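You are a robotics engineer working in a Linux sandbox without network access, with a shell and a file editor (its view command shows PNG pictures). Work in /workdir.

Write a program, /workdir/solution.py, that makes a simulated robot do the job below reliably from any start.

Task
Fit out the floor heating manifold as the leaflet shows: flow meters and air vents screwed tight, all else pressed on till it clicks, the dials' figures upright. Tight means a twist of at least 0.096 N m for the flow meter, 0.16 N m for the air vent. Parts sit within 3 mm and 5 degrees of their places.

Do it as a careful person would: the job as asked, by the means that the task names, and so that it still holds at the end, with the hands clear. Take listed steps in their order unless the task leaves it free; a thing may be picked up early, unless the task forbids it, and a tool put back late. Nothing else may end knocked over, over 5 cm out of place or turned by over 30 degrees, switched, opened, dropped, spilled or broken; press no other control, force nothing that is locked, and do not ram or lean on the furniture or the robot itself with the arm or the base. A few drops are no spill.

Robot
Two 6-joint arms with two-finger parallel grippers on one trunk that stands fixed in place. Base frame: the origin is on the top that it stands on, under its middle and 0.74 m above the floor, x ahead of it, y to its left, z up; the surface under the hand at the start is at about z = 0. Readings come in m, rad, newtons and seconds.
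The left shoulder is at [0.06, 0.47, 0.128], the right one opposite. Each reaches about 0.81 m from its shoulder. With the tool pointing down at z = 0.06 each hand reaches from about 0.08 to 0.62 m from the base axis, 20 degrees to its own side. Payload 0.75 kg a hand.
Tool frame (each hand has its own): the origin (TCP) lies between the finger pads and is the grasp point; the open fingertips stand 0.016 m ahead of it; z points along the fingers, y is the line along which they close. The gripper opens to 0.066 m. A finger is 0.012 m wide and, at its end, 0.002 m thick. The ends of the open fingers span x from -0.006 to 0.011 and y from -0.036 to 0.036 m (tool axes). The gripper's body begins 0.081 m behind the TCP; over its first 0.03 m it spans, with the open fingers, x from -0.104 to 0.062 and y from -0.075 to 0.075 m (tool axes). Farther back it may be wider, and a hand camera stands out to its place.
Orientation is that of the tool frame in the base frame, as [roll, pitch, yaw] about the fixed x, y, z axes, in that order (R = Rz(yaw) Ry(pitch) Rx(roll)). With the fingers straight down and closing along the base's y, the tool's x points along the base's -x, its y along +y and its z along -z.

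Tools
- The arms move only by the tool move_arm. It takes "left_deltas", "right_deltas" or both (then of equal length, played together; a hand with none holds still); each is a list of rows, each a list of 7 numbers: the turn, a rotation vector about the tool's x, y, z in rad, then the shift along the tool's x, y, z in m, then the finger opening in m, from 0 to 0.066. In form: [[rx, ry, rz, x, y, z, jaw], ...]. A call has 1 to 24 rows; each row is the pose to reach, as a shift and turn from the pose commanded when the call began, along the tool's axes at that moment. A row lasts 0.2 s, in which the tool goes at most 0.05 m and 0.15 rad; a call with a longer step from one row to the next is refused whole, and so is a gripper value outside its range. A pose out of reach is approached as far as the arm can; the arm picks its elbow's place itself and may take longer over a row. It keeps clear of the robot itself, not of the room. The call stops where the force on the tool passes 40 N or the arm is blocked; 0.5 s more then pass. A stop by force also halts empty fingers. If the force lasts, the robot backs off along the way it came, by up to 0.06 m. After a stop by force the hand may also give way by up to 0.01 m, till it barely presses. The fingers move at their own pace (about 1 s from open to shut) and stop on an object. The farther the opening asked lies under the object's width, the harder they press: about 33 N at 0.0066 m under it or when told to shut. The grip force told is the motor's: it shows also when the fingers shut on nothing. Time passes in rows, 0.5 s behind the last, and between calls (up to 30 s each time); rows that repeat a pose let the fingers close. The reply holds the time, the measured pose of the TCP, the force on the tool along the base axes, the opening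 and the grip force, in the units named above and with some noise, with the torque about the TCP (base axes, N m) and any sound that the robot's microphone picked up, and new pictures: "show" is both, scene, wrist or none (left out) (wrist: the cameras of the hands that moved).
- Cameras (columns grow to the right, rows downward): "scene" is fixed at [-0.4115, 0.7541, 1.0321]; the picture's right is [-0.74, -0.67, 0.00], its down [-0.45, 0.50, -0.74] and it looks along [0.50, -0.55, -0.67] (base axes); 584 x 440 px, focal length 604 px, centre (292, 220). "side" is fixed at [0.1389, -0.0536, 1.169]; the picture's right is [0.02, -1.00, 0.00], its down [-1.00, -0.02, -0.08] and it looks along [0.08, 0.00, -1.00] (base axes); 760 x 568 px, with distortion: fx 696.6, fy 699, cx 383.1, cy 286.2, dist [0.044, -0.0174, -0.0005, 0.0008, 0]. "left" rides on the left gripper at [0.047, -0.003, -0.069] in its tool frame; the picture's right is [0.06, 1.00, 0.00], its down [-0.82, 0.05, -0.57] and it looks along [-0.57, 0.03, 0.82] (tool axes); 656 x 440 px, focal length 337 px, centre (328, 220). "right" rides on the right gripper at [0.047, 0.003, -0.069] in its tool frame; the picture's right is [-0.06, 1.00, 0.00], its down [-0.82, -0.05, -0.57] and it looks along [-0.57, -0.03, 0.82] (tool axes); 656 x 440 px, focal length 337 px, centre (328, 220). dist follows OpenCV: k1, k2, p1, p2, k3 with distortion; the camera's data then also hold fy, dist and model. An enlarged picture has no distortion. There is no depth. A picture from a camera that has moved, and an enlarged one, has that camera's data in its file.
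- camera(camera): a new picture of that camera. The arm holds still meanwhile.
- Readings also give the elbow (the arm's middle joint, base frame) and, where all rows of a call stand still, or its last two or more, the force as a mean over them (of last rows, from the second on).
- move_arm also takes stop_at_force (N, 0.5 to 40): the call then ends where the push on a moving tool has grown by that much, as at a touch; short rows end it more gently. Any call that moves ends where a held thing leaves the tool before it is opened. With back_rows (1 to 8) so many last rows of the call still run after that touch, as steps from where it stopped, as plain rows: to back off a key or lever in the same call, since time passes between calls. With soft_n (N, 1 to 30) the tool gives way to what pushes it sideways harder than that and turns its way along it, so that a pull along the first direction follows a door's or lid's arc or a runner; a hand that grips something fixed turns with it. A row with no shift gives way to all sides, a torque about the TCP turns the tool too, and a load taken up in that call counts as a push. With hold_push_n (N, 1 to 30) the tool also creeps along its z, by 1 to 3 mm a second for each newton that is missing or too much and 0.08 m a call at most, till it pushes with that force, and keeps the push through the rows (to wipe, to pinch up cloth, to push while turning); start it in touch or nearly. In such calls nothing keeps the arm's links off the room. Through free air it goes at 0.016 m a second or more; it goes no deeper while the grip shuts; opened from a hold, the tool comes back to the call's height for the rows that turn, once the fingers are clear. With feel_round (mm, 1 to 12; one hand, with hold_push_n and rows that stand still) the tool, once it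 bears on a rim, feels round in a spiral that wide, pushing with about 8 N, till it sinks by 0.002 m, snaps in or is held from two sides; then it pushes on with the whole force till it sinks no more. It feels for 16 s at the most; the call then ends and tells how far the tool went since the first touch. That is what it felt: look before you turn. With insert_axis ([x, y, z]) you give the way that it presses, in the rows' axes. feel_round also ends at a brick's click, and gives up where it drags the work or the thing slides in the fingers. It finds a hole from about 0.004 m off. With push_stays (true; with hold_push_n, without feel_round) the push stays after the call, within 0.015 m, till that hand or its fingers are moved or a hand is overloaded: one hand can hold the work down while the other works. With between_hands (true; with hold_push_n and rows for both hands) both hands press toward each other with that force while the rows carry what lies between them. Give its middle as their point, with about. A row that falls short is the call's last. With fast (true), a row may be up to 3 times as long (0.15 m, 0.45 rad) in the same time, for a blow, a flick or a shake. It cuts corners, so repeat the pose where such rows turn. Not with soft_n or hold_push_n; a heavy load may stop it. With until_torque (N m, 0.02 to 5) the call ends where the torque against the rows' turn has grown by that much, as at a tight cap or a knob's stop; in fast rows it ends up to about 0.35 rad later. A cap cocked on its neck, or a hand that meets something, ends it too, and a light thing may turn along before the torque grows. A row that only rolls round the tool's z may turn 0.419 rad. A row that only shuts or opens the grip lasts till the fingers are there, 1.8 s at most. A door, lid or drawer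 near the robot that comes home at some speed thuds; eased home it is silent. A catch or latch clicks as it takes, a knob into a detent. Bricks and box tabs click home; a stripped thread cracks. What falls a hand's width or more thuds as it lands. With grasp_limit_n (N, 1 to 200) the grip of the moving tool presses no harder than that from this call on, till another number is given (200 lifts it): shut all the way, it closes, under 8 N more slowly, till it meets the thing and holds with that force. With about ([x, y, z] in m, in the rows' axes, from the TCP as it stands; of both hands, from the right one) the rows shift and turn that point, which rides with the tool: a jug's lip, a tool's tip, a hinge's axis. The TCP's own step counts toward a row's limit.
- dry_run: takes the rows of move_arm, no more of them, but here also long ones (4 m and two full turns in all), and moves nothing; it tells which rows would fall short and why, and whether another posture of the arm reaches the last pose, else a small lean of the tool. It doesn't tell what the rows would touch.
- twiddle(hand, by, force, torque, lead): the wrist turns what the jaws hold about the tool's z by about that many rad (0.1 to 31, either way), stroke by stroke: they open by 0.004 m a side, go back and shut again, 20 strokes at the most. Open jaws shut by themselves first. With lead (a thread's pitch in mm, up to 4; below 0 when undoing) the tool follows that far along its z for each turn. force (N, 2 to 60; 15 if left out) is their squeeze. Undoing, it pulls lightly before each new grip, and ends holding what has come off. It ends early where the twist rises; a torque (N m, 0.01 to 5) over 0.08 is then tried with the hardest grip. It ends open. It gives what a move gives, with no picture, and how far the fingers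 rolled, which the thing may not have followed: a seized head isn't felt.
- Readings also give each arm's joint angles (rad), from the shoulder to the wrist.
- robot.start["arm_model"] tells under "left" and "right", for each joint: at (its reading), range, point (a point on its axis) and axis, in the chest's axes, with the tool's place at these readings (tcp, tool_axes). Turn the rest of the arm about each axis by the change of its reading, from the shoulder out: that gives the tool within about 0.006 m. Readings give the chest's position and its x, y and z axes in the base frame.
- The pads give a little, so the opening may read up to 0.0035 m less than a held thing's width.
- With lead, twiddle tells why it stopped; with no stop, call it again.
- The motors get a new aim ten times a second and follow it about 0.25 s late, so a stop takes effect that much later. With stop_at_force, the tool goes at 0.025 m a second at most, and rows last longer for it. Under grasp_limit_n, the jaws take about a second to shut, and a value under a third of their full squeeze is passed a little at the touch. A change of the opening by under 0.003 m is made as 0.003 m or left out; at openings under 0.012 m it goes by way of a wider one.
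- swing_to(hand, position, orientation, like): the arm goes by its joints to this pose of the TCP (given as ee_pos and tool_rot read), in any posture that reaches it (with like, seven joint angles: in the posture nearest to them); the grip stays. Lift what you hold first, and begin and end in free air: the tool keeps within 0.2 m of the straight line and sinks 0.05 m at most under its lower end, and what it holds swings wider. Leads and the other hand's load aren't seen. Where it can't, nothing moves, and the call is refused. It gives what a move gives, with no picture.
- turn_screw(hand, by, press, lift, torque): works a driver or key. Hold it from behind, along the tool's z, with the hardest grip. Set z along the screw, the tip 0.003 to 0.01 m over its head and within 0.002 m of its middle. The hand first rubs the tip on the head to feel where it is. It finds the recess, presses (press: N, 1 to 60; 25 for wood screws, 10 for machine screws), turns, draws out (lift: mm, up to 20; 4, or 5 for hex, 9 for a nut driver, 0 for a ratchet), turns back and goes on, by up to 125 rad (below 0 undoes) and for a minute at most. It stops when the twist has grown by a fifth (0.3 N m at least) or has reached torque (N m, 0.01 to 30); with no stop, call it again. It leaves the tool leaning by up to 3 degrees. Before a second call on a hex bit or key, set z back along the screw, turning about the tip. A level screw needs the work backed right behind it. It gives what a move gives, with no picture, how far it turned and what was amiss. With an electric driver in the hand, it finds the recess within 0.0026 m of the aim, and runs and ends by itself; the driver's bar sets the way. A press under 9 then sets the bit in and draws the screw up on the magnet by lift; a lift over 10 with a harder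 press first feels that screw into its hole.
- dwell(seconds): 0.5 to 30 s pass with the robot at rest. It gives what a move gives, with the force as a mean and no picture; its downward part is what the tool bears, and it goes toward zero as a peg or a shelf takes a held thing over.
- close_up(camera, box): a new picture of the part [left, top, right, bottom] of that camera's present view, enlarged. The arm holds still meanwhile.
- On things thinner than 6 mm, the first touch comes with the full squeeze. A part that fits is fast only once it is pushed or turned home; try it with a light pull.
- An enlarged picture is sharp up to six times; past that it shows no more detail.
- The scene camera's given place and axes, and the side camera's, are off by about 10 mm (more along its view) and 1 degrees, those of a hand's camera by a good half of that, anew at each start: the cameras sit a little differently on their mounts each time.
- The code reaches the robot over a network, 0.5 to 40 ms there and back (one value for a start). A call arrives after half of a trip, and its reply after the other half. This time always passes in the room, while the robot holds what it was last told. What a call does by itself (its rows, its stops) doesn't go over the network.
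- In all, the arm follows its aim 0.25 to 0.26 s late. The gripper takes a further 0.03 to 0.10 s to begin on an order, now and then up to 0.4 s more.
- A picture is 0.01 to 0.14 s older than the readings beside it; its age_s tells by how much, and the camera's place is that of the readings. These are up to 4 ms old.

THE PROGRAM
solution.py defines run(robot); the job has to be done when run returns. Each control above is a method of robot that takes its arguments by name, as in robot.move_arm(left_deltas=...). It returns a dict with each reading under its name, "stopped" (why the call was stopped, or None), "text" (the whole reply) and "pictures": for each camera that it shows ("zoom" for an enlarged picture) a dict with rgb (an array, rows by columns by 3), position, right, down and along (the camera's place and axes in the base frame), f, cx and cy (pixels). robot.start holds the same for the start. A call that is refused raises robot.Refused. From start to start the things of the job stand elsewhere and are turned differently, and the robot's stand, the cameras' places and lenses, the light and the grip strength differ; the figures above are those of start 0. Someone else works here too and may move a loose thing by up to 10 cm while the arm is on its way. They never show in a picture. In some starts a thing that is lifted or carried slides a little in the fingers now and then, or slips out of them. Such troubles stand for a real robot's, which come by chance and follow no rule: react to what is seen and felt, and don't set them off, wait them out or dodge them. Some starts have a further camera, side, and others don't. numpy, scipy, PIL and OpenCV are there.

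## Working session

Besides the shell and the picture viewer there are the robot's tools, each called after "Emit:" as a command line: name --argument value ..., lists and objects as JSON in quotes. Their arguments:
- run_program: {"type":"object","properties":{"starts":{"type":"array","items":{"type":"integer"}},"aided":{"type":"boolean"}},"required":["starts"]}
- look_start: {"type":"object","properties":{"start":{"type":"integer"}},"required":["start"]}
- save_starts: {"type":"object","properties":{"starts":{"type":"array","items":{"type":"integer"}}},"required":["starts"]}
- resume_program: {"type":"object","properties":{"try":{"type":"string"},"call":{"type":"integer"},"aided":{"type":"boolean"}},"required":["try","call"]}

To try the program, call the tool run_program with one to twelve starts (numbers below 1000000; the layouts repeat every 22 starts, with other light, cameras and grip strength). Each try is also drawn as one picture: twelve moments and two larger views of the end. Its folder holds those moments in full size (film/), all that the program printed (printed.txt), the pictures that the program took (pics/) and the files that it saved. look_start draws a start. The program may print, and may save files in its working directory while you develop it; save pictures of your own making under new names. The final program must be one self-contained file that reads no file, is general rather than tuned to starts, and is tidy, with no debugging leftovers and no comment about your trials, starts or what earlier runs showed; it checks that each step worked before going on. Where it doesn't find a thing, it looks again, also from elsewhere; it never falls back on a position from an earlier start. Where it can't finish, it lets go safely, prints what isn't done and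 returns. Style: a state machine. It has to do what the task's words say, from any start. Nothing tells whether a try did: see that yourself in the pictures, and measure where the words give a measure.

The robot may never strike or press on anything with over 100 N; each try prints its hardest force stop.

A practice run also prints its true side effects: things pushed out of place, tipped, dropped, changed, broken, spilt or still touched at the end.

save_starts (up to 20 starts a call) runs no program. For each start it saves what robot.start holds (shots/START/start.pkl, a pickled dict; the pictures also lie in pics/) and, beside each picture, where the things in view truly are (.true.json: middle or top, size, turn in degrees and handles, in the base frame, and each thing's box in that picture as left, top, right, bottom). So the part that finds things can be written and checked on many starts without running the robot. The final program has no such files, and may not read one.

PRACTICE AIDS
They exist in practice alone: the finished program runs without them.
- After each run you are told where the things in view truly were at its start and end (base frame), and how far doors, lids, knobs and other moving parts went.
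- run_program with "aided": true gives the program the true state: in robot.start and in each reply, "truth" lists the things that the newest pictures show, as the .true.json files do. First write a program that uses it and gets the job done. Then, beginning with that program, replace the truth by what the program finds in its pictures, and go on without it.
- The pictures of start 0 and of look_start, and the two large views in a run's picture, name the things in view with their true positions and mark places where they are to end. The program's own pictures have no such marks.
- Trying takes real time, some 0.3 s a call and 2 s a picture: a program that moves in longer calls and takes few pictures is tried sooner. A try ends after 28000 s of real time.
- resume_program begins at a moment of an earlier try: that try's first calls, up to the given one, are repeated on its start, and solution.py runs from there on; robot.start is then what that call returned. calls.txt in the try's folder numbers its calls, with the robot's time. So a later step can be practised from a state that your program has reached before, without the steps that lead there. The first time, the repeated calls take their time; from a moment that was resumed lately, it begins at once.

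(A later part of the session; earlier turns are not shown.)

```bash
cd /workdir && cat src/c_bench.py src/c_parts.py src/d_view.py
```

```text
# ---------------------------------------------------------------- the manifold and its block
# In mm from the middle of the manifold's board at table height, x ahead and y to the left.

BOARD_TOP, BOARD_HALF = 17.4, (95, 195)
BLOCK_TOP, BLOCK_X, BLOCK_Y = 22.4, (-105, 155), (237.6, 354)
BLOCK_HOLES = [(-80 + 70 * i, y, radius) for y, radii in ((260, (8.5,) * 4), (332, (7.5, 7.5, 4.5, 4.5)))
               for i, radius in enumerate(radii)]
CIRCUITS_Y, POCKET_Y, VENT_Y = (75, 25, -25, -75), 138, -135
FLOW_X, RETURN_X = 50, -50
BARS = ((FLOW_X, 85.4, "red"), (RETURN_X, 70.4, "blue"))  # x, height of the middle, colour
PORT_TOP, VALVE_SHOULDER, VALVE_TOP = 112.4, 98, 108.4
POCKET_RISE, VENT_RISE = 35.8, 27  # over the middle of their bar


def socket(radius, bottom, top, bore, footed=False):
    foot = [(radius + 1, bottom, None)] * footed
    return Lathe(*foot, (radius, bottom, "brass"), (radius, top - 1, "brass"), (radius - 1, top, "brass"),
                 (bore + 1, top, "brass", "bright"), (bore, top - 1, "dark", "bright"), (bore, top - 9, None),
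                 step=2.5 * MM)


def bench_shapes():
    port = socket(17, 101.6, PORT_TOP, 8.3, footed=True)
    valve = Lathe((20, 86.1, None), (18.7, 86.1, "brass"), (18.7, VALVE_SHOULDER, "brass"),
                  (14.8, VALVE_SHOULDER, "brass"), (14.8, VALVE_TOP - 1.2, "brass"), (13.6, VALVE_TOP, "brass"),
                  (0, VALVE_TOP, None), step=2.5 * MM)
    shapes = [(shape, Pose([x * MM, y * MM, 0]))
              for y in CIRCUITS_Y for shape, x in ((port, FLOW_X), (valve, RETURN_X))]
    for x, level, colour in BARS:
        cap = Lathe((15.2, 171, colour), (15.2, 181.3, colour), (0, 181.3, None), step=2.5 * MM)
        shapes += [(socket(8.6, level + 18, level + POCKET_RISE, 4.4), Pose([x * MM, POCKET_Y * MM, 0])),
                   (socket(13.2, level + 17, level + VENT_RISE, 7.3), Pose([x * MM, VENT_Y * MM, 0])),
                   (cap, Pose([x * MM, 0, level * MM], turn(-X * np.pi / 2)))]
    for x, y, radius in BLOCK_HOLES:
        hole = Lathe((radius + 1, BLOCK_TOP, "wood"), (radius, BLOCK_TOP, "dark", "bright"),
                     (radius, BLOCK_TOP - 5, None), step=2.5 * MM)
        shapes.append((hole, Pose([x * MM, y * MM, 0])))
    return shapes


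def bench_solids():
    boxes = [(-BOARD_HALF[0], BOARD_HALF[0], -BOARD_HALF[1], BOARD_HALF[1], -20, BOARD_TOP),
             (*BLOCK_X, *BLOCK_Y, -20, BLOCK_TOP),
             *((-84, 84, y - 10, y + 10, 0, BOARD_TOP + 2) for y in (-100, 100))]
    posts = [post for y in CIRCUITS_Y for post in ((FLOW_X, y, 17, 101, PORT_TOP - 1),
                                                   (RETURN_X, y, 18.7, 86, VALVE_SHOULDER),
                                                   (RETURN_X, y, 14.8, VALVE_SHOULDER, VALVE_TOP - 1))]
    for x, level, _ in BARS:
        boxes += [(x - 15.5, x + 15.5, -112, 112, level - 16, level + 15.5),
                  (x - 17, x + 17, 112, 169, level - 18, level + 17),
                  (x - 12, x + 12, 169, 180.5, level - 12, level + 12),
                  (x - 16, x + 16, -161, -112, level - 17, level + 16),
                  (x - 11, x + 11, -86, 86, level - 40, level - 16)]
        boxes += [(x - 12, x + 12, y - 8, y + 8, 0, level - 16) for y in (-100, 100)]
        posts += [(x, POCKET_Y, 8.6, level, level + POCKET_RISE - 1), (x, VENT_Y, 13.2, level, level + VENT_RISE - 1)]
    return [box(*sizes) for sizes in boxes] + [post(*sizes) for sizes in posts]


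BENCH_SHAPES, BENCH_SOLIDS = bench_shapes(), bench_solids()
BENCH = Solids(BENCH_SOLIDS)
BENCH_CAPS = [place(shape.hull) for shape, place in BENCH_SHAPES if shape.skin[0] in ("red", "blue")]


def bench_edges(eye):
    """The edges of manifold, board and block that face an eye."""
    pieces = [shape.edges(place, eye) for shape, place in BENCH_SHAPES]
    pieces.append(rectangle_edges(BOARD_TOP * MM * Z, BOARD_HALF[0] * MM * X, BOARD_HALF[1] * MM * Y, "bright", 8 * MM))
    block = rectangle_edges(np.array([np.mean(BLOCK_X), np.mean(BLOCK_Y), BLOCK_TOP]) * MM,
                            np.ptp(BLOCK_X) / 2 * MM * X, np.ptp(BLOCK_Y) / 2 * MM * Y, "wood", 8 * MM)
    pieces.append(block[((eye - block.point) * block.out).sum(1) < 0])
    for x, level, colour in BARS:
        if eye[0] < (x - 36) * MM:
            label = np.array([x - 16.3, 0, level]) * MM
            pieces.append(rectangle_edges(label, 25 * MM * Y, 6.2 * MM * Z, colour, 3 * MM))
    return Edges.join(pieces)


# The leaflet is an A3 sheet that leans back. Its frame has its origin under the middle of its lower edge.
LEAFLET_HALF = np.array([210, 148.5]) * MM
LEAFLET_SHEET = Pose(R=turn(30 * DEG * Y)) @ Pose(LEAFLET_HALF[1] * Z)
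LEAFLET_SOLIDS = placed([box(-4, 10, -215, 215, -152, 153)], LEAFLET_SHEET) + [box(30, 150, -215, 215, 0, 50)]
LEAFLET_BORDER = rectangle_edges(np.zeros(3), LEAFLET_HALF[0] * Y, LEAFLET_HALF[1] * Z, "bright", 16 * MM).placed(LEAFLET_SHEET)

# In the robot's frame: the wall, the mast and the feet of the arms.
ROOM_SOLIDS = [box(755, 900, -1500, 1500, 0, 1000), post(0, 0, 50, 0, 70),
               *placed([post(0, 0, 32, 0, 900)], Pose(0.06 * Z, turn(-30 * DEG * Y))),
               *(solid for y in (-470, 470) for solid in (post(60, y, 105, 0, 22), post(60, y, 62, 0, 180),
                                                          box(-160, 0, y - 60, y + 60, 0, 110)))]
# The robot lets no hand into these zones round its own body, going by the joints' readings.
KEEP_OUT = Solids([*placed([post(0, 0, 66, 0, 900)], Pose(0.06 * Z, turn(-30 * DEG * Y))),
                   *(post(x, foot + y, 71, -40, 84) for foot in (-470, 470)
                     for x, y in ((99, 26), (99, 0), (99, -26), (72, 26), (72, -26), (45, 39), (45, -39)))])


# ---------------------------------------------------------------- the loose parts

DOWN = np.diag([-1.0, 1.0, -1.0])
JAW_OPEN, PLAY = 66 * MM, 8 * MM


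@dataclass(eq=False)
class Grip:
    pose: Pose  # of the tool in the part's frame
    width: float

    @property
    def opening(self):
        return min(self.width + PLAY, JAW_OPEN)

    def tool(self, pose, spin):
        return pose @ Pose(R=about_z(spin)) @ self.pose


@dataclass(eq=False)
class Kind:
    name: str
    shape: Lathe
    rests: tuple   # the tilts of its axis at which it can lie on a top, in degrees
    count: int
    body: tuple    # cylinders that hold it: radius, bottom and top in mm
    grips: list    # the best first
    rough: list    # further grips, only to get it out of a tight place
    two_way: bool = False  # whether it is the same upside down

    @property
    def width(self):
        return self.grips[0].width

    def at_rest(self, middle, tilt, bearing):
        """The part lying on the table at this tilt (degrees), with its middle over this point."""
        part = Part(self, Pose(R=about_z(bearing) @ about_y(tilt * DEG)))
        return Part(self, part.pose.shifted(np.r_[(middle - part.middle)[:2], -part.lowest]))


@dataclass(eq=False)
class Part:
    kind: Kind
    pose: Pose
    doubt: float = 0.0  # how far off the pose may be
    merit: float = 1.0  # how well it fitted the picture
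    read: bool = False  # for a dial: whether the pose's x is known to be the top of its figures

    @property
    def middle(self):
        return self.pose(self.kind.shape.middle)

    @property
    def tilt(self):
        return angle_between(self.pose.axis, Z)

    @property
    def lowest(self):
        shape = self.kind.shape
        return self.pose.p[2] + (shape.z * np.cos(self.tilt) - shape.r * np.sin(self.tilt)).min()

    @property
    def on_seat(self):
        return self.lowest > 0.07

    @property
    def propped(self):
        return np.abs(np.array(self.kind.rests) * DEG - self.tilt).min() > 0.5 * DEG

    @property
    def likelihood(self):
        """Parts seldom lie otherwise than in their first way, or elsewhere than on the table."""
        return 0.85 ** (int(abs(self.tilt - self.kind.rests[0] * DEG) > DEG) + int(self.lowest > 5 * MM))

    @property
    def solids(self):
        return placed([post(0, 0, *sizes) for sizes in self.kind.body], self.pose)


def grips(width, *rows, cants=(0,), offsets=(0,)):
    """Each row gives a height on the part's axis (mm), the tool's lean to either side about its
    closing line (degrees), and how far beyond the TCP that point lies between the fingers (mm).
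    A cant tilts the closing line itself (degrees), an offset shifts the tool along it (mm)."""
    return [Grip(Pose(height * MM * Z, DOWN @ turn(cant * DEG * X) @ about_y(side * lean * DEG))
                 @ Pose(np.array([-2, offset, -depth]) * MM), width * MM)
            for cant in cants for offset in offsets for height, lean, depth in rows
            for side in ((-1, 1) if lean % 180 else (1,))]


def rim_grips(width, top):
    """Shallow grips on the upper rim of a flat part."""
    return [grip for cant in (0, 10, -10, 20, -20) for lean in (0, 10, 22, 35, 48)
            for grip in grips(width, (top - 4.5 - width / 2 * math.sin(abs(cant) * DEG), lean, 16), cants=(cant,))]


END_TO_END = grips(62, (31, 0, 11), (31, 0, 13), cants=(90, -90))


def dial(colour):
    shape = Lathe((0, 0, "brass"), (4, 0, "brass"), (4, 16, colour), (20, 16, colour), (20, 30, colour),
                  (17.5, 30, "white"), (0, 30, None))
    return Kind(f"{colour} dial", shape, (0, 45, 90, 180), 1, ((4, 0, 16), (20, 16, 30)),
                grips(40, (23, 0, 5), (23, 15, 5), (23, 30, 5), (23, 45, 5), (23, 65, 5), (24, 135, 15), (24, 180, 12)),
                rim_grips(40, 30))


METER = Kind("flow meter",
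             Lathe((0, 0, "brass"), (7.1, 0, "brass", "wood"), (7.8, 1, "brass"), (7.8, 10, "dark"), (11.8, 10, "dark"),
                   (11.8, 22, "dark"), (8, 26, "white"), (8, 60, "white"), (6.5, 62, "white"), (0, 62, None)),
             (95.5, 0), 4, ((8, 0, 9), (12, 9, 24), (8, 24, 62)),
             grips(16, (39, 60, 11), (39, 72, 10.5), (39, 50, 11.5), (39, 85, 9.5), (40, 40, 12), (39, 110, 10.5),
                   (42, 0, 5), (42, 25, 6)),
             grips(16, *itertools.product((36, 52), (90, 70, 110, 50, 130), (12,)), offsets=(0, 2.5, -2.5)) + END_TO_END)
VENT = Kind("air vent",
            Lathe((0, 0, "brass"), (6.2, 0, "brass", "wood"), (6.9, 1, "brass"), (6.9, 10, "brass"), (11, 10, "brass"),
                  (15, 18, "brass"), (15, 38, "brass"), (15.5, 50, "brass"), (13, 53, "brass"), (4.5, 53, "dark"),
                  (4.5, 62, "dark"), (0, 62, None)),
            (89.5, 0), 2, ((7, 0, 9), (15.3, 11, 53), (4.5, 53, 62)),
            grips(30, (34, 60, 7), (34, 72, 7), (34, 50, 7), (34, 85, 7), (35, 40, 7), (34, 60, 11), (34, 75, 11),
                  (34, 110, 9), (35, 0, 5), (35, 25, 6)),
            grips(14, (1.5, 100, 11), (2, 115, 11), (2, 130, 11)) + END_TO_END)
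COLLAR = Kind("locking collar",
              Lathe((12.7, 0, "red"), (16.2, 0, "red"), (16.2, 16, "red"), (12.7, 16, "red"), (12.7, 0, None)),
              (0, 90), 4, ((16.5, 0, 16),),
              grips(33, (2, 0, 16), (4, 15, 16), (5.8, 30, 16), (7, 42, 16), (8, 60, 10), (8, 90, 8)),
              rim_grips(33, 16), two_way=True)
RING = Kind("adapter ring",
            Lathe((15.4, 0, "dark"), (17.9, 0, "dark"), (17.9, 12, "dark"), (15.4, 12, "dark"), (15.4, 0, None)),
            (0, 90), 4, ((18, 0, 12),),
            grips(36, (1.5, 0, 16), (3.5, 15, 16), (5.3, 30, 16), (6, 50, 11), (6, 90, 8)),
            rim_grips(36, 12), two_way=True)
ACTUATOR = Kind("valve actuator",
                Lathe((0, 9, "white"), (18, 9, "white"), (18, 0, "white"), (22.1, 0, "white"), (22.1, 11, "dark"),
                      (22.1, 13, "white"), (22.1, 42, "white"), (17, 48, "white"), (10, 48, "blue"), (10, 50.5, "blue"),
                      (9, 51.5, "blue"), (0, 51.5, None)),
                (0, 90, 180), 4, ((22, 0, 46), (12, 46, 52)),
                grips(44, (30, 0, 6), (30, 15, 6), (30, 30, 6), (30, 45, 6), (28, 62, 4), (26, 135, 6)),
                rim_grips(44, 40) + grips(44, *itertools.product((22,), (90, 70, 110, 160), (11,))))
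DIALS = RED_DIAL, BLUE_DIAL = dial("red"), dial("blue")
KINDS = (METER, VENT, COLLAR, RING, ACTUATOR, RED_DIAL, BLUE_DIAL)


# ---------------------------------------------------------------- pictures

@dataclass
class Fit:
    pose: Pose
    information: np.ndarray  # on a twist about the pivot, from the picture alone
    share: float             # of the edge points in view that were found
    count: int               # of the edge points in view

    @property
    def worth(self):
        return self.share * self.count ** 0.4


class View:
    """A picture, the pose of its camera (right, down, along) and the pixels that the hand hides."""

    def __init__(self, picture, camera):
        self.rgb = picture["rgb"]
        self.f, self.centre = picture["f"], np.array([picture["cx"], picture["cy"]]) - 0.5
        self.camera, self.anchored = camera, False
        self.hidden = np.zeros(self.rgb.shape[:2], np.uint8)
        self.size = np.array(self.rgb.shape[1::-1])
        level = max(float(np.median(self.rgb[::8, ::8].max(2))), 60.0)
        self.smooth = cv2.GaussianBlur(self.rgb.astype(np.float32) / level, (0, 0), 0.7)

    def project(self, points):
        local = self.camera.inv(points)
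        return local[..., :2] / np.maximum(local[..., 2:], 1e-3) * self.f + self.centre

    def rays(self, pixels):
        flat = (np.asarray(pixels, float) - self.centre) / self.f
        return np.concatenate([flat, np.ones_like(flat[..., :1])], -1) @ self.camera.R.T

    def on_level(self, pixels, height):
        rays = self.rays(pixels)
        return self.camera.p + rays * (height - self.camera.p[2]) / np.minimum(rays[..., 2:], -1e-3)

    def hide(self, points, margin=3):
        """Marks the hull of these points as hidden."""
        depth = self.camera.inv(points)[:, 2] - 0.02
        ahead, behind = depth > 0, depth <= 0
        if not ahead.any():
            return
        share = (depth[ahead, None] / (depth[ahead, None] - depth[behind]))[..., None]
        cuts = points[ahead, None] + share * (points[behind] - points[ahead, None])
        hull = cv2.convexHull(self.project(np.r_[points[ahead], cuts.reshape(-1, 3)]).round().astype(np.int32))
        cv2.fillConvexPoly(self.hidden, hull, 1)
        cv2.polylines(self.hidden, [hull], True, 1, 2 * margin)

    def shows(self, pixels, border=2):
        inside = ((pixels >= border) & (pixels <= self.size - 1 - border)).all(-1)
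        return inside & (self.at(self.hidden, pixels) == 0)

    def at(self, image, pixels):
        index = np.clip(np.rint(pixels), 0, self.size - 1).astype(int)
        return image[index[..., 1], index[..., 0]]

    def trace(self, edges):
        """The edge points in view, their pixels and their outward normals in the picture."""
        pixels = self.project(edges.point)
        keep = self.shows(pixels)
        edges, pixels = edges[keep], pixels[keep]
        along = unit(self.project(edges.point + 1e-4 * edges.along) - pixels)
        normals = np.c_[along[:, 1], -along[:, 0]]
        outward = ((self.project(edges.point + 1e-4 * edges.out) - pixels) * normals).sum(1)
        return edges, pixels, normals * np.where(outward < 0, -1, 1)[:, None]

    def crossings(self, pixels, normals, material, reach):
        """Offsets along each normal at which the material seems to end, and their strengths."""
        offsets = np.arange(-reach - 2, reach + 3)
        sideways = np.c_[normals[:, 1], -normals[:, 0]]
        line = pixels[:, None] + offsets[None, :, None] * normals[:, None]
        values = 0
        for side in (-1.2, 0, 1.2):
            where = (line + side * sideways[:, None]).astype(np.float32)
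            values = values + cv2.remap(self.smooth, where, None, cv2.INTER_LINEAR, borderMode=cv2.BORDER_REPLICATE)
        values = np.einsum("ijk,ik->ij", values, MIX[material]) / 3
        slope = (values[:, 2:] - values[:, :-2]) / 2
        left, middle, right = slope[:, :-2], slope[:, 1:-1], slope[:, 2:]
        peak = (middle > left) & (middle >= right) & (middle > 0.008) & self.shows(line[:, 2:-2], 1)
        fine = 0.5 * (left - right) / np.minimum(left - 2 * middle + right, -1e-9)
        strength = np.where(peak, middle ** 2 / (middle ** 2 + 0.03 ** 2), 0)
        best = np.argsort(-strength, 1)[:, :4]
        return np.take_along_axis(offsets[2:-2] + np.clip(fine, -1, 1), best, 1), np.take_along_axis(strength, best, 1)

    def fit(self, edges_at, pose, pivot, spread, reaches=(8, 3)):
        """Moves a model onto its edges in the picture.

        edges_at(pose) gives the model's edges. The columns of spread are the twists
        about the pivot by which the pose may be off, one standard deviation each.
        """
        start, state = pose, np.zeros(spread.shape[1])
        for reach in reaches:
            edges, pixels, normals = self.trace(edges_at(pose))
            if len(edges) < 12:
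                return Fit(pose, np.zeros((6, 6)), 0.0, len(edges))
            offsets, strengths = self.crossings(pixels, normals, edges.material, reach)
            local = self.camera.inv(edges.point)
            pull = np.c_[normals, -(normals * local[:, :2]).sum(1) / local[:, 2]] * (self.f / local[:, 2:])
            pull = pull @ self.camera.R.T
            slopes = np.c_[np.cross(edges.point - pivot - (spread @ state)[3:], pull), pull]
            rows, base = slopes @ spread, state
            for width in np.geomspace(reach * 0.6, max(0.8, reach * 0.15), 8):
                miss = offsets - (rows @ (state - base))[:, None]
                odds = strengths * np.exp(-0.5 * (miss / width) ** 2)
                odds = odds / (odds.sum(1, keepdims=True) + 0.15)
                weight, trust = odds.sum(1), 0.25 / width ** 2
                normal = trust * (rows.T * weight) @ rows + np.eye(len(state))
                state = state + np.linalg.solve(normal, trust * rows.T @ (odds * miss).sum(1) - state)
            pose = start.twisted(spread @ state, pivot)
        found = (np.minimum(2 * strengths, 1) * (np.abs(miss) < 1.3)).max(1)
        return Fit(pose, trust * (slopes.T * weight) @ slopes, float(found.mean()), len(edges))

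    def search(self, edges, reach, turns=(0,), scales=(1,), shrink=2, keep=3):
        """The best slides of a model across the picture, as (pixels before, pixels after) of its edge points."""
        edges, pixels, normals = self.trace(edges)
        if len(edges) < 12:
            return []
        pick = np.linspace(0, len(edges) - 1, min(len(edges), 250)).astype(int)
        edges, pixels, normals = edges[pick], pixels[pick], normals[pick]
        small = cv2.resize(self.smooth, None, fx=1 / shrink, fy=1 / shrink, interpolation=cv2.INTER_AREA)
        free = cv2.resize(self.hidden, small.shape[1::-1], interpolation=cv2.INTER_NEAREST) == 0
        span = int(np.ceil(reach / shrink))
        sectors = np.rint(np.arctan2(normals[:, 1], normals[:, 0]) / (np.pi / 6)).astype(int) % 12
        maps = {}
        for material in set(edges.material):
            mixed = small @ MIX[material]
            du, dv = (cv2.Sobel(mixed, cv2.CV_32F, *order, scale=1 / 8) for order in ((1, 0), (0, 1)))
            for sector in set(sectors[edges.material == material]):
                c, s, _ = heading(sector * np.pi / 6)
                slope = np.maximum(c * du + s * dv - np.abs(c * dv - s * du), 0)
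                value = np.where(free, slope / (slope + 0.03), 0.15).astype(np.float32)
                maps[material, sector] = np.pad(cv2.GaussianBlur(value, (0, 0), 1.0), span, constant_values=0.15)
        middle, results = pixels.mean(0), []
        for angle in turns:
            for scale in scales:
                moved = middle + scale * (pixels - middle) @ turn(angle * Z)[:2, :2].T
                cells = np.clip((moved + 0.5) // shrink, 0, np.array(small.shape[1::-1]) - 1).astype(int)
                total = sum(maps[m, s][v:v + 2 * span + 1, u:u + 2 * span + 1]
                            for m, s, (u, v) in zip(edges.material, sectors, cells))
                peaks = np.argwhere(total == cv2.dilate(total, np.ones((7, 7))))
                results += [(total[v, u], moved + (np.array([u, v]) - span) * shrink) for v, u in peaks]
        results.sort(key=lambda result: -result[0])
        chosen = []
        for _, after in results[:60]:
            if len(chosen) < keep and all(norm(after - other).mean() > 2.5 * shrink for other in chosen):
                chosen.append(after)
        return [(edges.point, after) for after in chosen]

    def locate(self, edges_at, pose, pivot, spread, reach, **options):
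        """Like fit, for a model that may be up to reach pixels off."""
        best = Fit(pose, np.zeros((6, 6)), 0.0, 0)
        for points, pixels in self.search(edges_at(pose), reach, **options):
            state = np.zeros(spread.shape[1])
            for _ in range(3):
                images = [self.project(Pose().twisted(spread @ (state + nudge), pivot)(points)).ravel()
                          for nudge in np.r_[[0 * state], 0.01 * np.eye(len(state))]]
                rows = (np.array(images[1:]) - images[0]).T / 0.01
                trust = 2.0 / len(points)
                state = state + np.linalg.solve(trust * rows.T @ rows + np.eye(len(state)),
                                                trust * rows.T @ (pixels.ravel() - images[0]) - state)
            shift = spread @ state
            result = self.fit(edges_at, pose.twisted(shift, pivot), pivot + shift[3:], spread, (10, 5, 3))
            best = max(best, result, key=lambda fit: fit.worth)
        return best
```

```bash
cd /workdir && cat src/d_xfind.py src/e_hand.py
```

```text
# ---------------------------------------------------------------- finding loose parts

# For each material, the mean and the spread of red over green, blue over green and brightness,
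# all as logarithms and against the colour of the table ("bright").
COLOURS = np.array([
    [(-0.03, 0.07, -1.10), (0.055, 0.07, 0.38)],
    [(0.80, -0.06, -0.90), (0.24, 0.12, 0.50)],
    [(-0.45, 0.50, -0.30), (0.18, 0.18, 0.45)],
    [(0.20, -0.65, -0.45), (0.12, 0.22, 0.50)],
    [(-0.03, 0.085, 0.15), (0.04, 0.035, 0.30)],
    [(0.08, -0.17, 0.15), (0.055, 0.08, 0.25)],
    [(0.00, -0.01, -0.10), (0.025, 0.025, 0.28)]], np.float32)
DARK, WHITE, WOOD, TABLE = map(MATERIALS.index, ("dark", "white", "wood", "bright"))
TOPS = ((0.0, None), (BOARD_TOP * MM, Solids(BENCH_SOLIDS[:1])), (BLOCK_TOP * MM, Solids(BENCH_SOLIDS[1:2])))


def well_seen(points, eye):
    distance = norm(points - eye)
    return (distance < 0.5) & (eye[2] - points[..., 2] > 0.5 * distance)


def best_of(parts):
    return max(filter(None, parts), key=lambda part: part.merit, default=None)


class Finder:
    """Finds loose parts in one view: by their colours first, and then by their edges."""

    def __init__(self, view, standing, on_table):
        """standing: the solids that are no loose parts. on_table(points): whether they lie where parts can be."""
        self.view, self.eye, self.standing = view, view.camera.p, Solids(standing)
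        hand = view.hidden.copy()
        for hull in self.standing.hulls()[2:] + BENCH_CAPS:
            view.hide(hull, 3)
        self.blocked = view.hidden > 0
        for hull in self.standing.hulls()[:2]:
            view.hide(hull, 1)
        bare, view.hidden = view.hidden == 0, hand
        pixels = np.stack(np.meshgrid(*map(np.arange, view.size)), -1)[::4, ::4]
        points = view.on_level(pixels, 0)
        ground = cv2.resize((on_table(points) & well_seen(points, self.eye)).astype(np.uint8), view.size) > 0
        smooth = cv2.GaussianBlur(view.rgb.astype(np.float32), (0, 0), 0.8)
        table = bare & ground if (bare & ground).sum() > 5000 else hand == 0
        logs = np.log((smooth + 8) / (np.median(smooth[table][::7], 0) + 8))
        colour = logs @ np.float32([[1, 0, 1 / 3], [-1, -1, 1 / 3], [0, 1, 1 / 3]])
        odds = np.array([(1 + (((colour - mean) / spread) ** 2).sum(2) / 6) ** -4.5 / spread.prod() ** 0.7
                         for mean, spread in COLOURS])
        self.odds = odds / odds.sum(0)
        self.odds[DARK] += self.odds[WHITE] * np.clip(0.7 - 4 * colour[..., 2], 0, 1)  # gloss on black
        self.seeds = (self.odds[WOOD] + self.odds[TABLE] < 0.3) & ground & ~self.blocked

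    def edges_of(self, kind):
        def edges_at(pose):
            edges = kind.shape.edges(pose, self.eye)
            return edges[~self.standing.covers(edges.point, self.eye)]
        return edges_at

    def colour_match(self, part):
        """The share of the part that is in sight, and the share of that which has the part's colours."""
        points, materials, areas = part.kind.shape.seen_dots(part.pose, self.eye)
        pixels = self.view.project(points)
        seen = self.view.shows(pixels) & ~self.standing.covers(points, self.eye)
        odds = self.view.at(self.odds.transpose(1, 2, 0), pixels)[np.arange(len(points)), materials]
        return (areas * seen).sum() / (areas.sum() + 1e-9), (areas * seen * odds).sum() / ((areas * seen).sum() + 1e-9)

    def dropped(self, part, level):
        """The part slid along the line of sight till it lies on this level."""
        ray = part.middle - self.eye
        return Part(part.kind, part.pose.shifted(ray * (level - part.lowest) / ray[2]))

    def refine(self, part, least_in_sight=0.35):
        """The part moved onto its edges, or None where it is not seen."""
        tips = part.propped or part.kind in DIALS and 0.1 < part.tilt < 1.2
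        tipping = unit(np.cross(Z, part.pose.axis)) * tips
        spread = np.c_[np.diag([0.02, 0.02, 0.12, 4 * MM, 4 * MM, 1.5 * MM]), np.r_[0.1 * tipping, 0, 0, 0]]
        fit = self.view.fit(self.edges_of(part.kind), part.pose, part.middle, spread, (6, 6, 3) if tips else (6, 3))
        found = Part(part.kind, fit.pose)
        in_sight, match = self.colour_match(found)
        if in_sight < least_in_sight or match < 0.5 or fit.share < 0.45 or match + fit.share < 1.2:
            return None
        spin = part.pose.twist_to(fit.pose)[:3]
        pose = part.pose.turned(spin @ tipping * tipping, part.middle).turned(spin[2] * Z, part.middle)
        found = self.dropped(Part(part.kind, pose.shifted(found.middle - part.middle)), part.lowest)
        found.doubt = norm(found.middle - self.eye) ** 2 * 0.05 / in_sight ** 2
        if part.propped and part.kind not in DIALS and not -5 * MM < self.room_round(found) < 4 * MM:
            return None
        found.merit = match * fit.share * in_sight ** 0.3 * found.likelihood
        return found

    def room_round(self, part):
        return self.standing.gaps(part.pose(part.kind.shape.dots[0][::3])).min()

    def again(self, part):
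        """The part, if it is still about where it was."""
        reach = (10 * MM + part.doubt) * self.view.f / norm(part.middle - self.eye)
        found = [self.refine(part)]
        if not found[0] or found[0].merit < 0.6:
            for points, pixels in self.view.search(self.edges_of(part.kind)(part.pose), reach, keep=2):
                before, after = (self.view.on_level(where.mean(0), part.middle[2])
                                 for where in (self.view.project(points), pixels))
                found.append(self.refine(Part(part.kind, part.pose.shifted(after - before))))
        return best_of(found)

    def claim(self, part):
        """Takes the part's pixels out of the search."""
        outline = cv2.convexHull(self.view.project(part.pose(part.kind.shape.hull)).round().astype(np.int32))
        mask = cv2.fillConvexPoly(np.zeros(self.seeds.shape, np.uint8), outline, 1)
        self.blocked |= mask > 0
        self.seeds &= cv2.dilate(mask, np.ones((7, 7))) == 0

    def guesses(self, seed, kinds):
        """The kinds and poses that best explain the colours round a pixel."""
        view, margin = self.view, 200
        evidence = np.where(self.blocked, 0, 1.7 * self.odds[:WOOD] - 0.7 + 0.5 * self.odds[WOOD])
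        evidence = np.pad(evidence, ((0, 0), (margin, margin), (margin, margin)))
        steps = np.arange(-27, 28, 3) * MM
        shifts = np.array([(x, y, 0) for x in steps for y in steps if math.hypot(x, y) < 28 * MM])
        odds, guesses = self.odds[:WOOD, seed[1], seed[0]], []
        for kind in kinds:
            if odds[kind.shape.dots[2]].max() < 0.5 * odds.max():
                continue
            for tilt in kind.rests:
                middle = view.on_level(seed, kind.at_rest(Z, tilt, 0).middle[2])
                slides = np.rint(view.project(middle + shifts) - view.project(middle)).astype(int)
                best = (0, kind, None)
                for bearing in np.arange(0, 180 if kind.two_way else 360, 18 if tilt % 180 else 360) * DEG:
                    pose = kind.at_rest(middle, tilt, bearing).pose
                    points, materials, areas = kind.shape.seen_dots(pose, self.eye, 2)
                    pixels = np.rint(view.project(points)).astype(int) + slides[:, None] + margin
                    pixels = np.clip(pixels, 0, view.size + 2 * margin - 1)
                    scores = evidence[materials, pixels[..., 1], pixels[..., 0]] @ areas
                    if scores.max() > best[0]:
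                        best = (scores.max(), kind, pose.shifted(shifts[scores.argmax()]))
                guesses.append(best)
        guesses.sort(key=lambda guess: -guess[0])
        return [Part(kind, pose) for score, kind, pose in guesses[:4] if score > max(3, 0.55 * guesses[0][0])]

    def lies(self, part):
        """The ways for a part to lie that seem much the same to the camera: on any top, or propped on its edge."""
        for level, top in TOPS:
            there = self.dropped(part, level)
            carried = top is None or top.gaps(there.middle[None] * (1, 1, 0)).min() < 0
            if carried and self.room_round(there) > -6 * MM:
                yield there
        if part.kind in (METER, VENT) and part.tilt > 1 and self.room_round(part) < -2 * MM:
            tipping = unit(np.cross(Z, part.pose.axis))
            for angle in np.outer(np.arange(8, 37, 4), (-1, 1)).ravel() * DEG:
                there = self.dropped(Part(part.kind, part.pose.turned(angle * tipping, part.middle)), 0)
                if self.room_round(there) > -2 * MM:
                    yield there
                    break

    def new_parts(self, kinds):
        """The parts of these kinds among the pixels not yet claimed."""
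        parts = []
        for _ in range(24):
            thick = cv2.GaussianBlur(self.seeds.astype(np.float32), (0, 0), 3) * self.seeds
            seed = np.array(np.unravel_index(thick.argmax(), thick.shape))[::-1]
            if thick.max() < 0.4:
                break
            found = best_of(self.refine(there, 0.5) for guess in self.guesses(seed, kinds) for there in self.lies(guess))
            found = found if found and found.merit > 0.42 else None
            if found:
                parts.append(found)
                self.claim(found)
            radius = (4 if found else 14) * MM * self.view.f / norm(self.view.on_level(seed, 0.02) - self.eye)
            self.seeds &= cv2.circle(np.ones(thick.shape, np.uint8), seed.tolist(), int(radius) + 1, 0, -1) > 0
        return parts


def find_leaflet(views):
    """The leaflet's pose, as the one at which its border is most clearly brighter inside than outside."""
    def votes(poses):
        total = np.zeros(len(poses))
        sides = [np.array([pose(LEAFLET_BORDER.point + side * LEAFLET_BORDER.out) for pose in poses]) for side in (-gap, gap)]
        for view in views:
            hand = view.hidden.copy()
            for hull in BENCH.hulls():
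                view.hide(hull, 2)
            inside, outside = (view.project(side) for side in sides)
            grey = cv2.GaussianBlur(view.smooth[..., 2], (0, 0), 1.0)
            step = np.clip(view.at(grey, inside) - view.at(grey, outside), -0.12, 0.12) - 0.03
            total += (step * view.shows(inside) * view.shows(outside)).sum(1)
            view.hidden = hand
        return total

    best, span = np.array([0.24, 0, 0]), np.array([0.09, 0.1, 10 * DEG])
    for counts, gap in (((21, 23, 11), 7 * MM), ((9, 9, 9), 3 * MM)):
        grid = np.stack(np.meshgrid(*map(np.linspace, best - span, best + span, counts)), -1).reshape(-1, 3)
        scores = votes([Pose([x, y, 0], about_z(angle)) for x, y, angle in grid])
        best, span = grid[scores.argmax()], 2.4 * span / (np.array(counts) - 1)
    return Pose([*best[:2], 0], about_z(best[2]))


def read_dial(view, pose):
    """A dial's pose, turned about its axis till its x is the top of its figures, or None if they are not clear.

    Its face has a tick every 15 degrees up to 120 either side of the top, and a figure or the unit every 60.
    """
    angles = np.arange(360) * DEG
    radial = np.c_[np.cos(angles), np.sin(angles), 0 * angles]

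    def ink(inner, outer):
        pixels = view.project(pose(np.linspace(inner, outer, 9)[:, None, None] * MM * radial + 30 * MM * Z))
        red = cv2.remap(view.smooth[..., 0], pixels.astype(np.float32), None, cv2.INTER_LINEAR).mean(0)
        shown = view.shows(pixels).all(0)
        return -np.log(red + 0.01), shown

    def match(values, shown, pattern, width):
        def circular(a, b):
            return np.fft.irfft(np.fft.rfft(a) * np.conj(np.fft.rfft(b)), 360)
        window = np.exp(-0.5 * (wrap(angles) / width) ** 2)
        ripple = (values - circular(values * shown, window) / (circular(shown, window) + 1e-6)) * shown
        return circular(ripple, pattern) / (norm(ripple) * np.sqrt(circular(shown, pattern ** 2).clip(1)) + 1e-9)

    ticks = match(*ink(13.6, 15.4), np.cos(24 * angles) * np.sign(126 * DEG - np.abs(wrap(angles))), 8 * DEG)
    figures = match(*ink(7.5, 12), np.cos(6 * angles), 30 * DEG)
    scores = ticks + 0.5 * figures
    best = scores.argmax()
    rival = scores[np.abs(wrap(angles - angles[best])) > 10 * DEG].max()
    if ticks[best] < 0.35 or scores[best] - rival < 0.08:
        return None
    before, here, after = ticks[np.arange(best - 1, best + 2) % 360]
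    return pose @ Pose(R=about_z((best + np.clip(0.5 * (before - after) / min(before - 2 * here + after, -1e-6), -1, 1)) * DEG))


# ---------------------------------------------------------------- arm and hand

HANDS = ("left", "right")
SIDE = {"left": 1, "right": -1}
UPPER_ARM, FOREARM, HAND_LENGTH = np.array([0.05955, 0, 0.3]), 0.3, 0.1998
JOINT_RANGE = np.array([[-3.05, 3.05], [-1.81, 1.22], [0.04, 3.10], [-3.05, 3.05], [0.2, 2.19], [-3.05, 3.05]]).T


def shoulder(hand):
    return np.array([0.06, 0.47 * SIDE[hand], 0.128])


def links(hand, q):
    """Upper arm, forearm and tool at these six joint angles, as poses of shoulder, elbow and TCP."""
    upper = Pose(shoulder(hand), about_z(q[0]) @ about_y(q[1]))
    fore = upper @ Pose(UPPER_ARM, about_y(q[2]))
    wrist = fore @ Pose(FOREARM * Z, about_z(q[3]) @ about_y(q[4]) @ about_z(q[5]))
    return upper, fore, wrist.shifted(HAND_LENGTH * wrist.axis)


def forward(hand, q):
    return links(hand, q)[2]


def inverse(hand, pose):
    """The joint angles for a pose of the TCP, elbow up, or None where the arm is too short."""
    x, y, z = pose.p - HAND_LENGTH * pose.axis - shoulder(hand)
    upper, offset = math.hypot(*UPPER_ARM), math.atan2(UPPER_ARM[0], UPPER_ARM[2])
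    cosine = (x * x + y * y + z * z - upper ** 2 - FOREARM ** 2) / (2 * upper * FOREARM)
    if abs(cosine) > 1:
        return None
    bend, waist = math.acos(cosine), math.atan2(y, x)
    lean = math.atan2(math.hypot(x, y), z) - math.atan2(FOREARM * math.sin(bend), upper + FOREARM * cosine)
    M = (about_z(waist) @ about_y(lean + bend)).T @ pose.R
    return np.array([waist, lean - offset, bend + offset, math.atan2(M[1, 2], M[0, 2]),
                     math.acos(min(1, max(-1, M[2, 2]))), math.atan2(M[2, 1], -M[2, 0])])


def jacobian(function, values, step=1e-5):
    """How the pose that a function gives turns and shifts with each of its values."""
    here = function(values)
    columns = []
    for nudge in step * np.eye(len(values)):
        there = function(values + nudge)
        spin = there.R @ here.R.T
        columns.append(np.r_[spin[2, 1], spin[0, 2], spin[1, 0], there.p - here.p] / step)
    return np.array(columns).T


# Cross sections of a finger in mm, in tool axes: z, x from and to, y from and to beyond the half opening.
FINGER = np.array([[16, -0.5, 9.5, -0.6, 2], [0, -6, 13, 0.8, 7.5], [-30, -15.7, 18.9, 3.5, 20.3],
                   [-44, -22, 28, 5, 29], [-66, -26, 33, 5.5, 29]]) * MM


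def finger_hulls(jaw):
    """The corners of the fingers' outer and inner halves, in tool axes."""
    return [np.array([[x, side * (y + jaw / 2), z] for z, *rest in sections for x in rest[:2] for y in rest[2:]])
            for sections in (FINGER[:3], FINGER[2:]) for side in (-1, 1)]


def finger_edges(jaw):
    """The outlines of the fingers as the hand's own camera sees them, in tool axes."""
    pieces = []
    for side in (-1, 1):
        inner, outer, tip, back, front = (np.array([x * MM, side * (y * MM + jaw / 2), z * MM]) for x, y, z in (
            (-0.5, -0.6, 14.6), (9.5, -0.6, 14.6), (9.5, 0.1, 14.6), (-15.7, 3.5, -31.4), (18.9, 20.3, -31.4)))
        for start, end, inward, count in ((tip, front, -side * Y - X, 24), (inner, outer, side * Y - Z, 8),
                                          (inner, back, side * Y + X, 24)):
            share = (np.arange(count)[:, None] + 0.7) / (count + 0.4)
            pieces.append(Edges.of(start + share * (end - start), unit(end - start), inward, "bright"))
    return Edges.join(pieces)


def picture_pose(picture):
    axes = np.array([picture["right"], picture["down"], picture["along"]]).T
    return Pose(picture["position"], Rotation.from_matrix(axes).as_matrix())


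def read_pose(reply, hand):
    return Pose(reply[f"{hand}_ee_pos"], Rotation.from_euler("xyz", reply[f"{hand}_tool_rot"]).as_matrix())


def joint_signs(hand):
    return np.array([-SIDE[hand], 1, 1, -SIDE[hand], 1, -SIDE[hand]])


def read_joints(reply, hand):
    """The six joint readings, refined by the finer reading of the tool's pose."""
    q = np.delete(reply[f"{hand}_joint angles"], 2) * joint_signs(hand)
    weights = np.r_[1, 1, 1, 3, 3, 3]
    slopes = weights[:, None] * jacobian(lambda angles: forward(hand, angles), q)
    miss = weights * forward(hand, q).twist_to(read_pose(reply, hand))
    return q + np.linalg.solve(slopes.T @ slopes + 0.5 * np.eye(6), slopes.T @ miss)


class Calibration:
    """A Kalman filter on where the hands and their cameras truly are, in the manifold's frame.

    Its state is the manifold's place (x, y, z, turn) and, for each hand, the offsets of
    the joints, the error of the camera's mount and a small error that holds near one posture only.
    """
    NEARBY = np.r_[[0.12 * DEG] * 3, [0.5 * MM] * 3]
    FLOOR = np.diag(np.r_[[0.05 * DEG] * 3, [0.15 * MM] * 3] ** 2)

    def __init__(self, start):
        per_hand = np.r_[np.array([1.2, 1, 1.2, 3, 3, 3, 0.5, 0.5, 0.3]) * DEG, [5 * MM] * 3, self.NEARBY]
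        self.covariance = np.diag(np.r_[0.05, 0.08, 1 * MM, 2 * DEG, per_hand, per_hand] ** 2)
        self.state = np.r_[0.33, -0.05, np.zeros(38)]
        self.slot = {hand: [slice(4 + 18 * i + k, 10 + 18 * i + k) for k in (0, 6, 12)] for i, hand in enumerate(HANDS)}
        self.drawn = {hand: read_pose(start, hand).inv @ picture_pose(start["pictures"][hand]) for hand in HANDS}
        self.posture = {hand: np.zeros(6) for hand in HANDS}

    def bench(self, state=None):
        state = self.state if state is None else state
        return Pose(state[:3], about_z(state[3]))

    def offsets(self, hand):
        return self.state[self.slot[hand][0]]

    def nearness(self, hand, q):
        return math.exp(-((q - self.posture[hand]) ** 2).sum() / 0.5)

    def tool(self, hand, q, state=None):
        """Where the TCP is when the joints read q."""
        state = self.state if state is None else state
        offsets, _, nearby = (state[part] for part in self.slot[hand])
        pose = self.bench(state).inv @ forward(hand, q + offsets)
        return pose.twisted(nearby * self.nearness(hand, q), pose.p)

    def mount(self, hand, state=None):
        state = self.state if state is None else state
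        return self.drawn[hand].twisted(state[self.slot[hand][1]], self.drawn[hand].p)

    def camera(self, hand, q, state=None):
        return self.tool(hand, q, state) @ self.mount(hand, state)

    def joints(self, hand, pose):
        """What the joints read when the TCP is at this pose, or None where the arm is too short."""
        offsets, _, nearby = (self.state[part] for part in self.slot[hand])
        q = inverse(hand, self.bench() @ pose)
        if q is not None and (nearness := self.nearness(hand, q - offsets)) > 0.01:
            q = inverse(hand, self.bench() @ pose.twisted(-nearness * nearby, pose.p))
        return None if q is None else q - offsets

    def move_to(self, hand, q):
        part, kept = self.slot[hand][2], self.nearness(hand, q)
        self.state[part] *= kept
        self.covariance[part] *= kept
        self.covariance[:, part] *= kept
        self.covariance[part, part] += np.diag(self.NEARBY ** 2) * (1 - kept ** 2)
        self.posture[hand] = q

    def seeming(self, camera_at, pivot):
        """Where a fixed point would seem to be to the camera as now believed, given the true state."""
        believed = camera_at(self.state)
        return lambda state: believed @ camera_at(state).inv @ Pose(pivot)

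    def spread(self, camera_at, pivot):
        slopes = jacobian(self.seeming(camera_at, pivot), self.state)
        return np.linalg.cholesky(slopes @ self.covariance @ slopes.T + self.FLOOR)

    def absorb(self, camera_at, pivot, fit):
        """Takes in the fit of a model that is known to lie at the origin."""
        seeming, seen = self.seeming(camera_at, pivot), fit.pose @ Pose(pivot)
        information = np.linalg.solve(np.eye(6) + fit.information @ self.FLOOR, fit.information)
        state = self.state
        for _ in range(3):
            slopes = jacobian(seeming, state)
            cross = self.covariance @ slopes.T
            gain = cross @ np.linalg.solve(np.eye(6) + information @ slopes @ cross, information)
            state = self.state + gain @ (seeming(state).twist_to(seen) + slopes @ (state - self.state))
        covariance = self.covariance - gain @ cross.T
        self.state, self.covariance = state, (covariance + covariance.T) / 2
```

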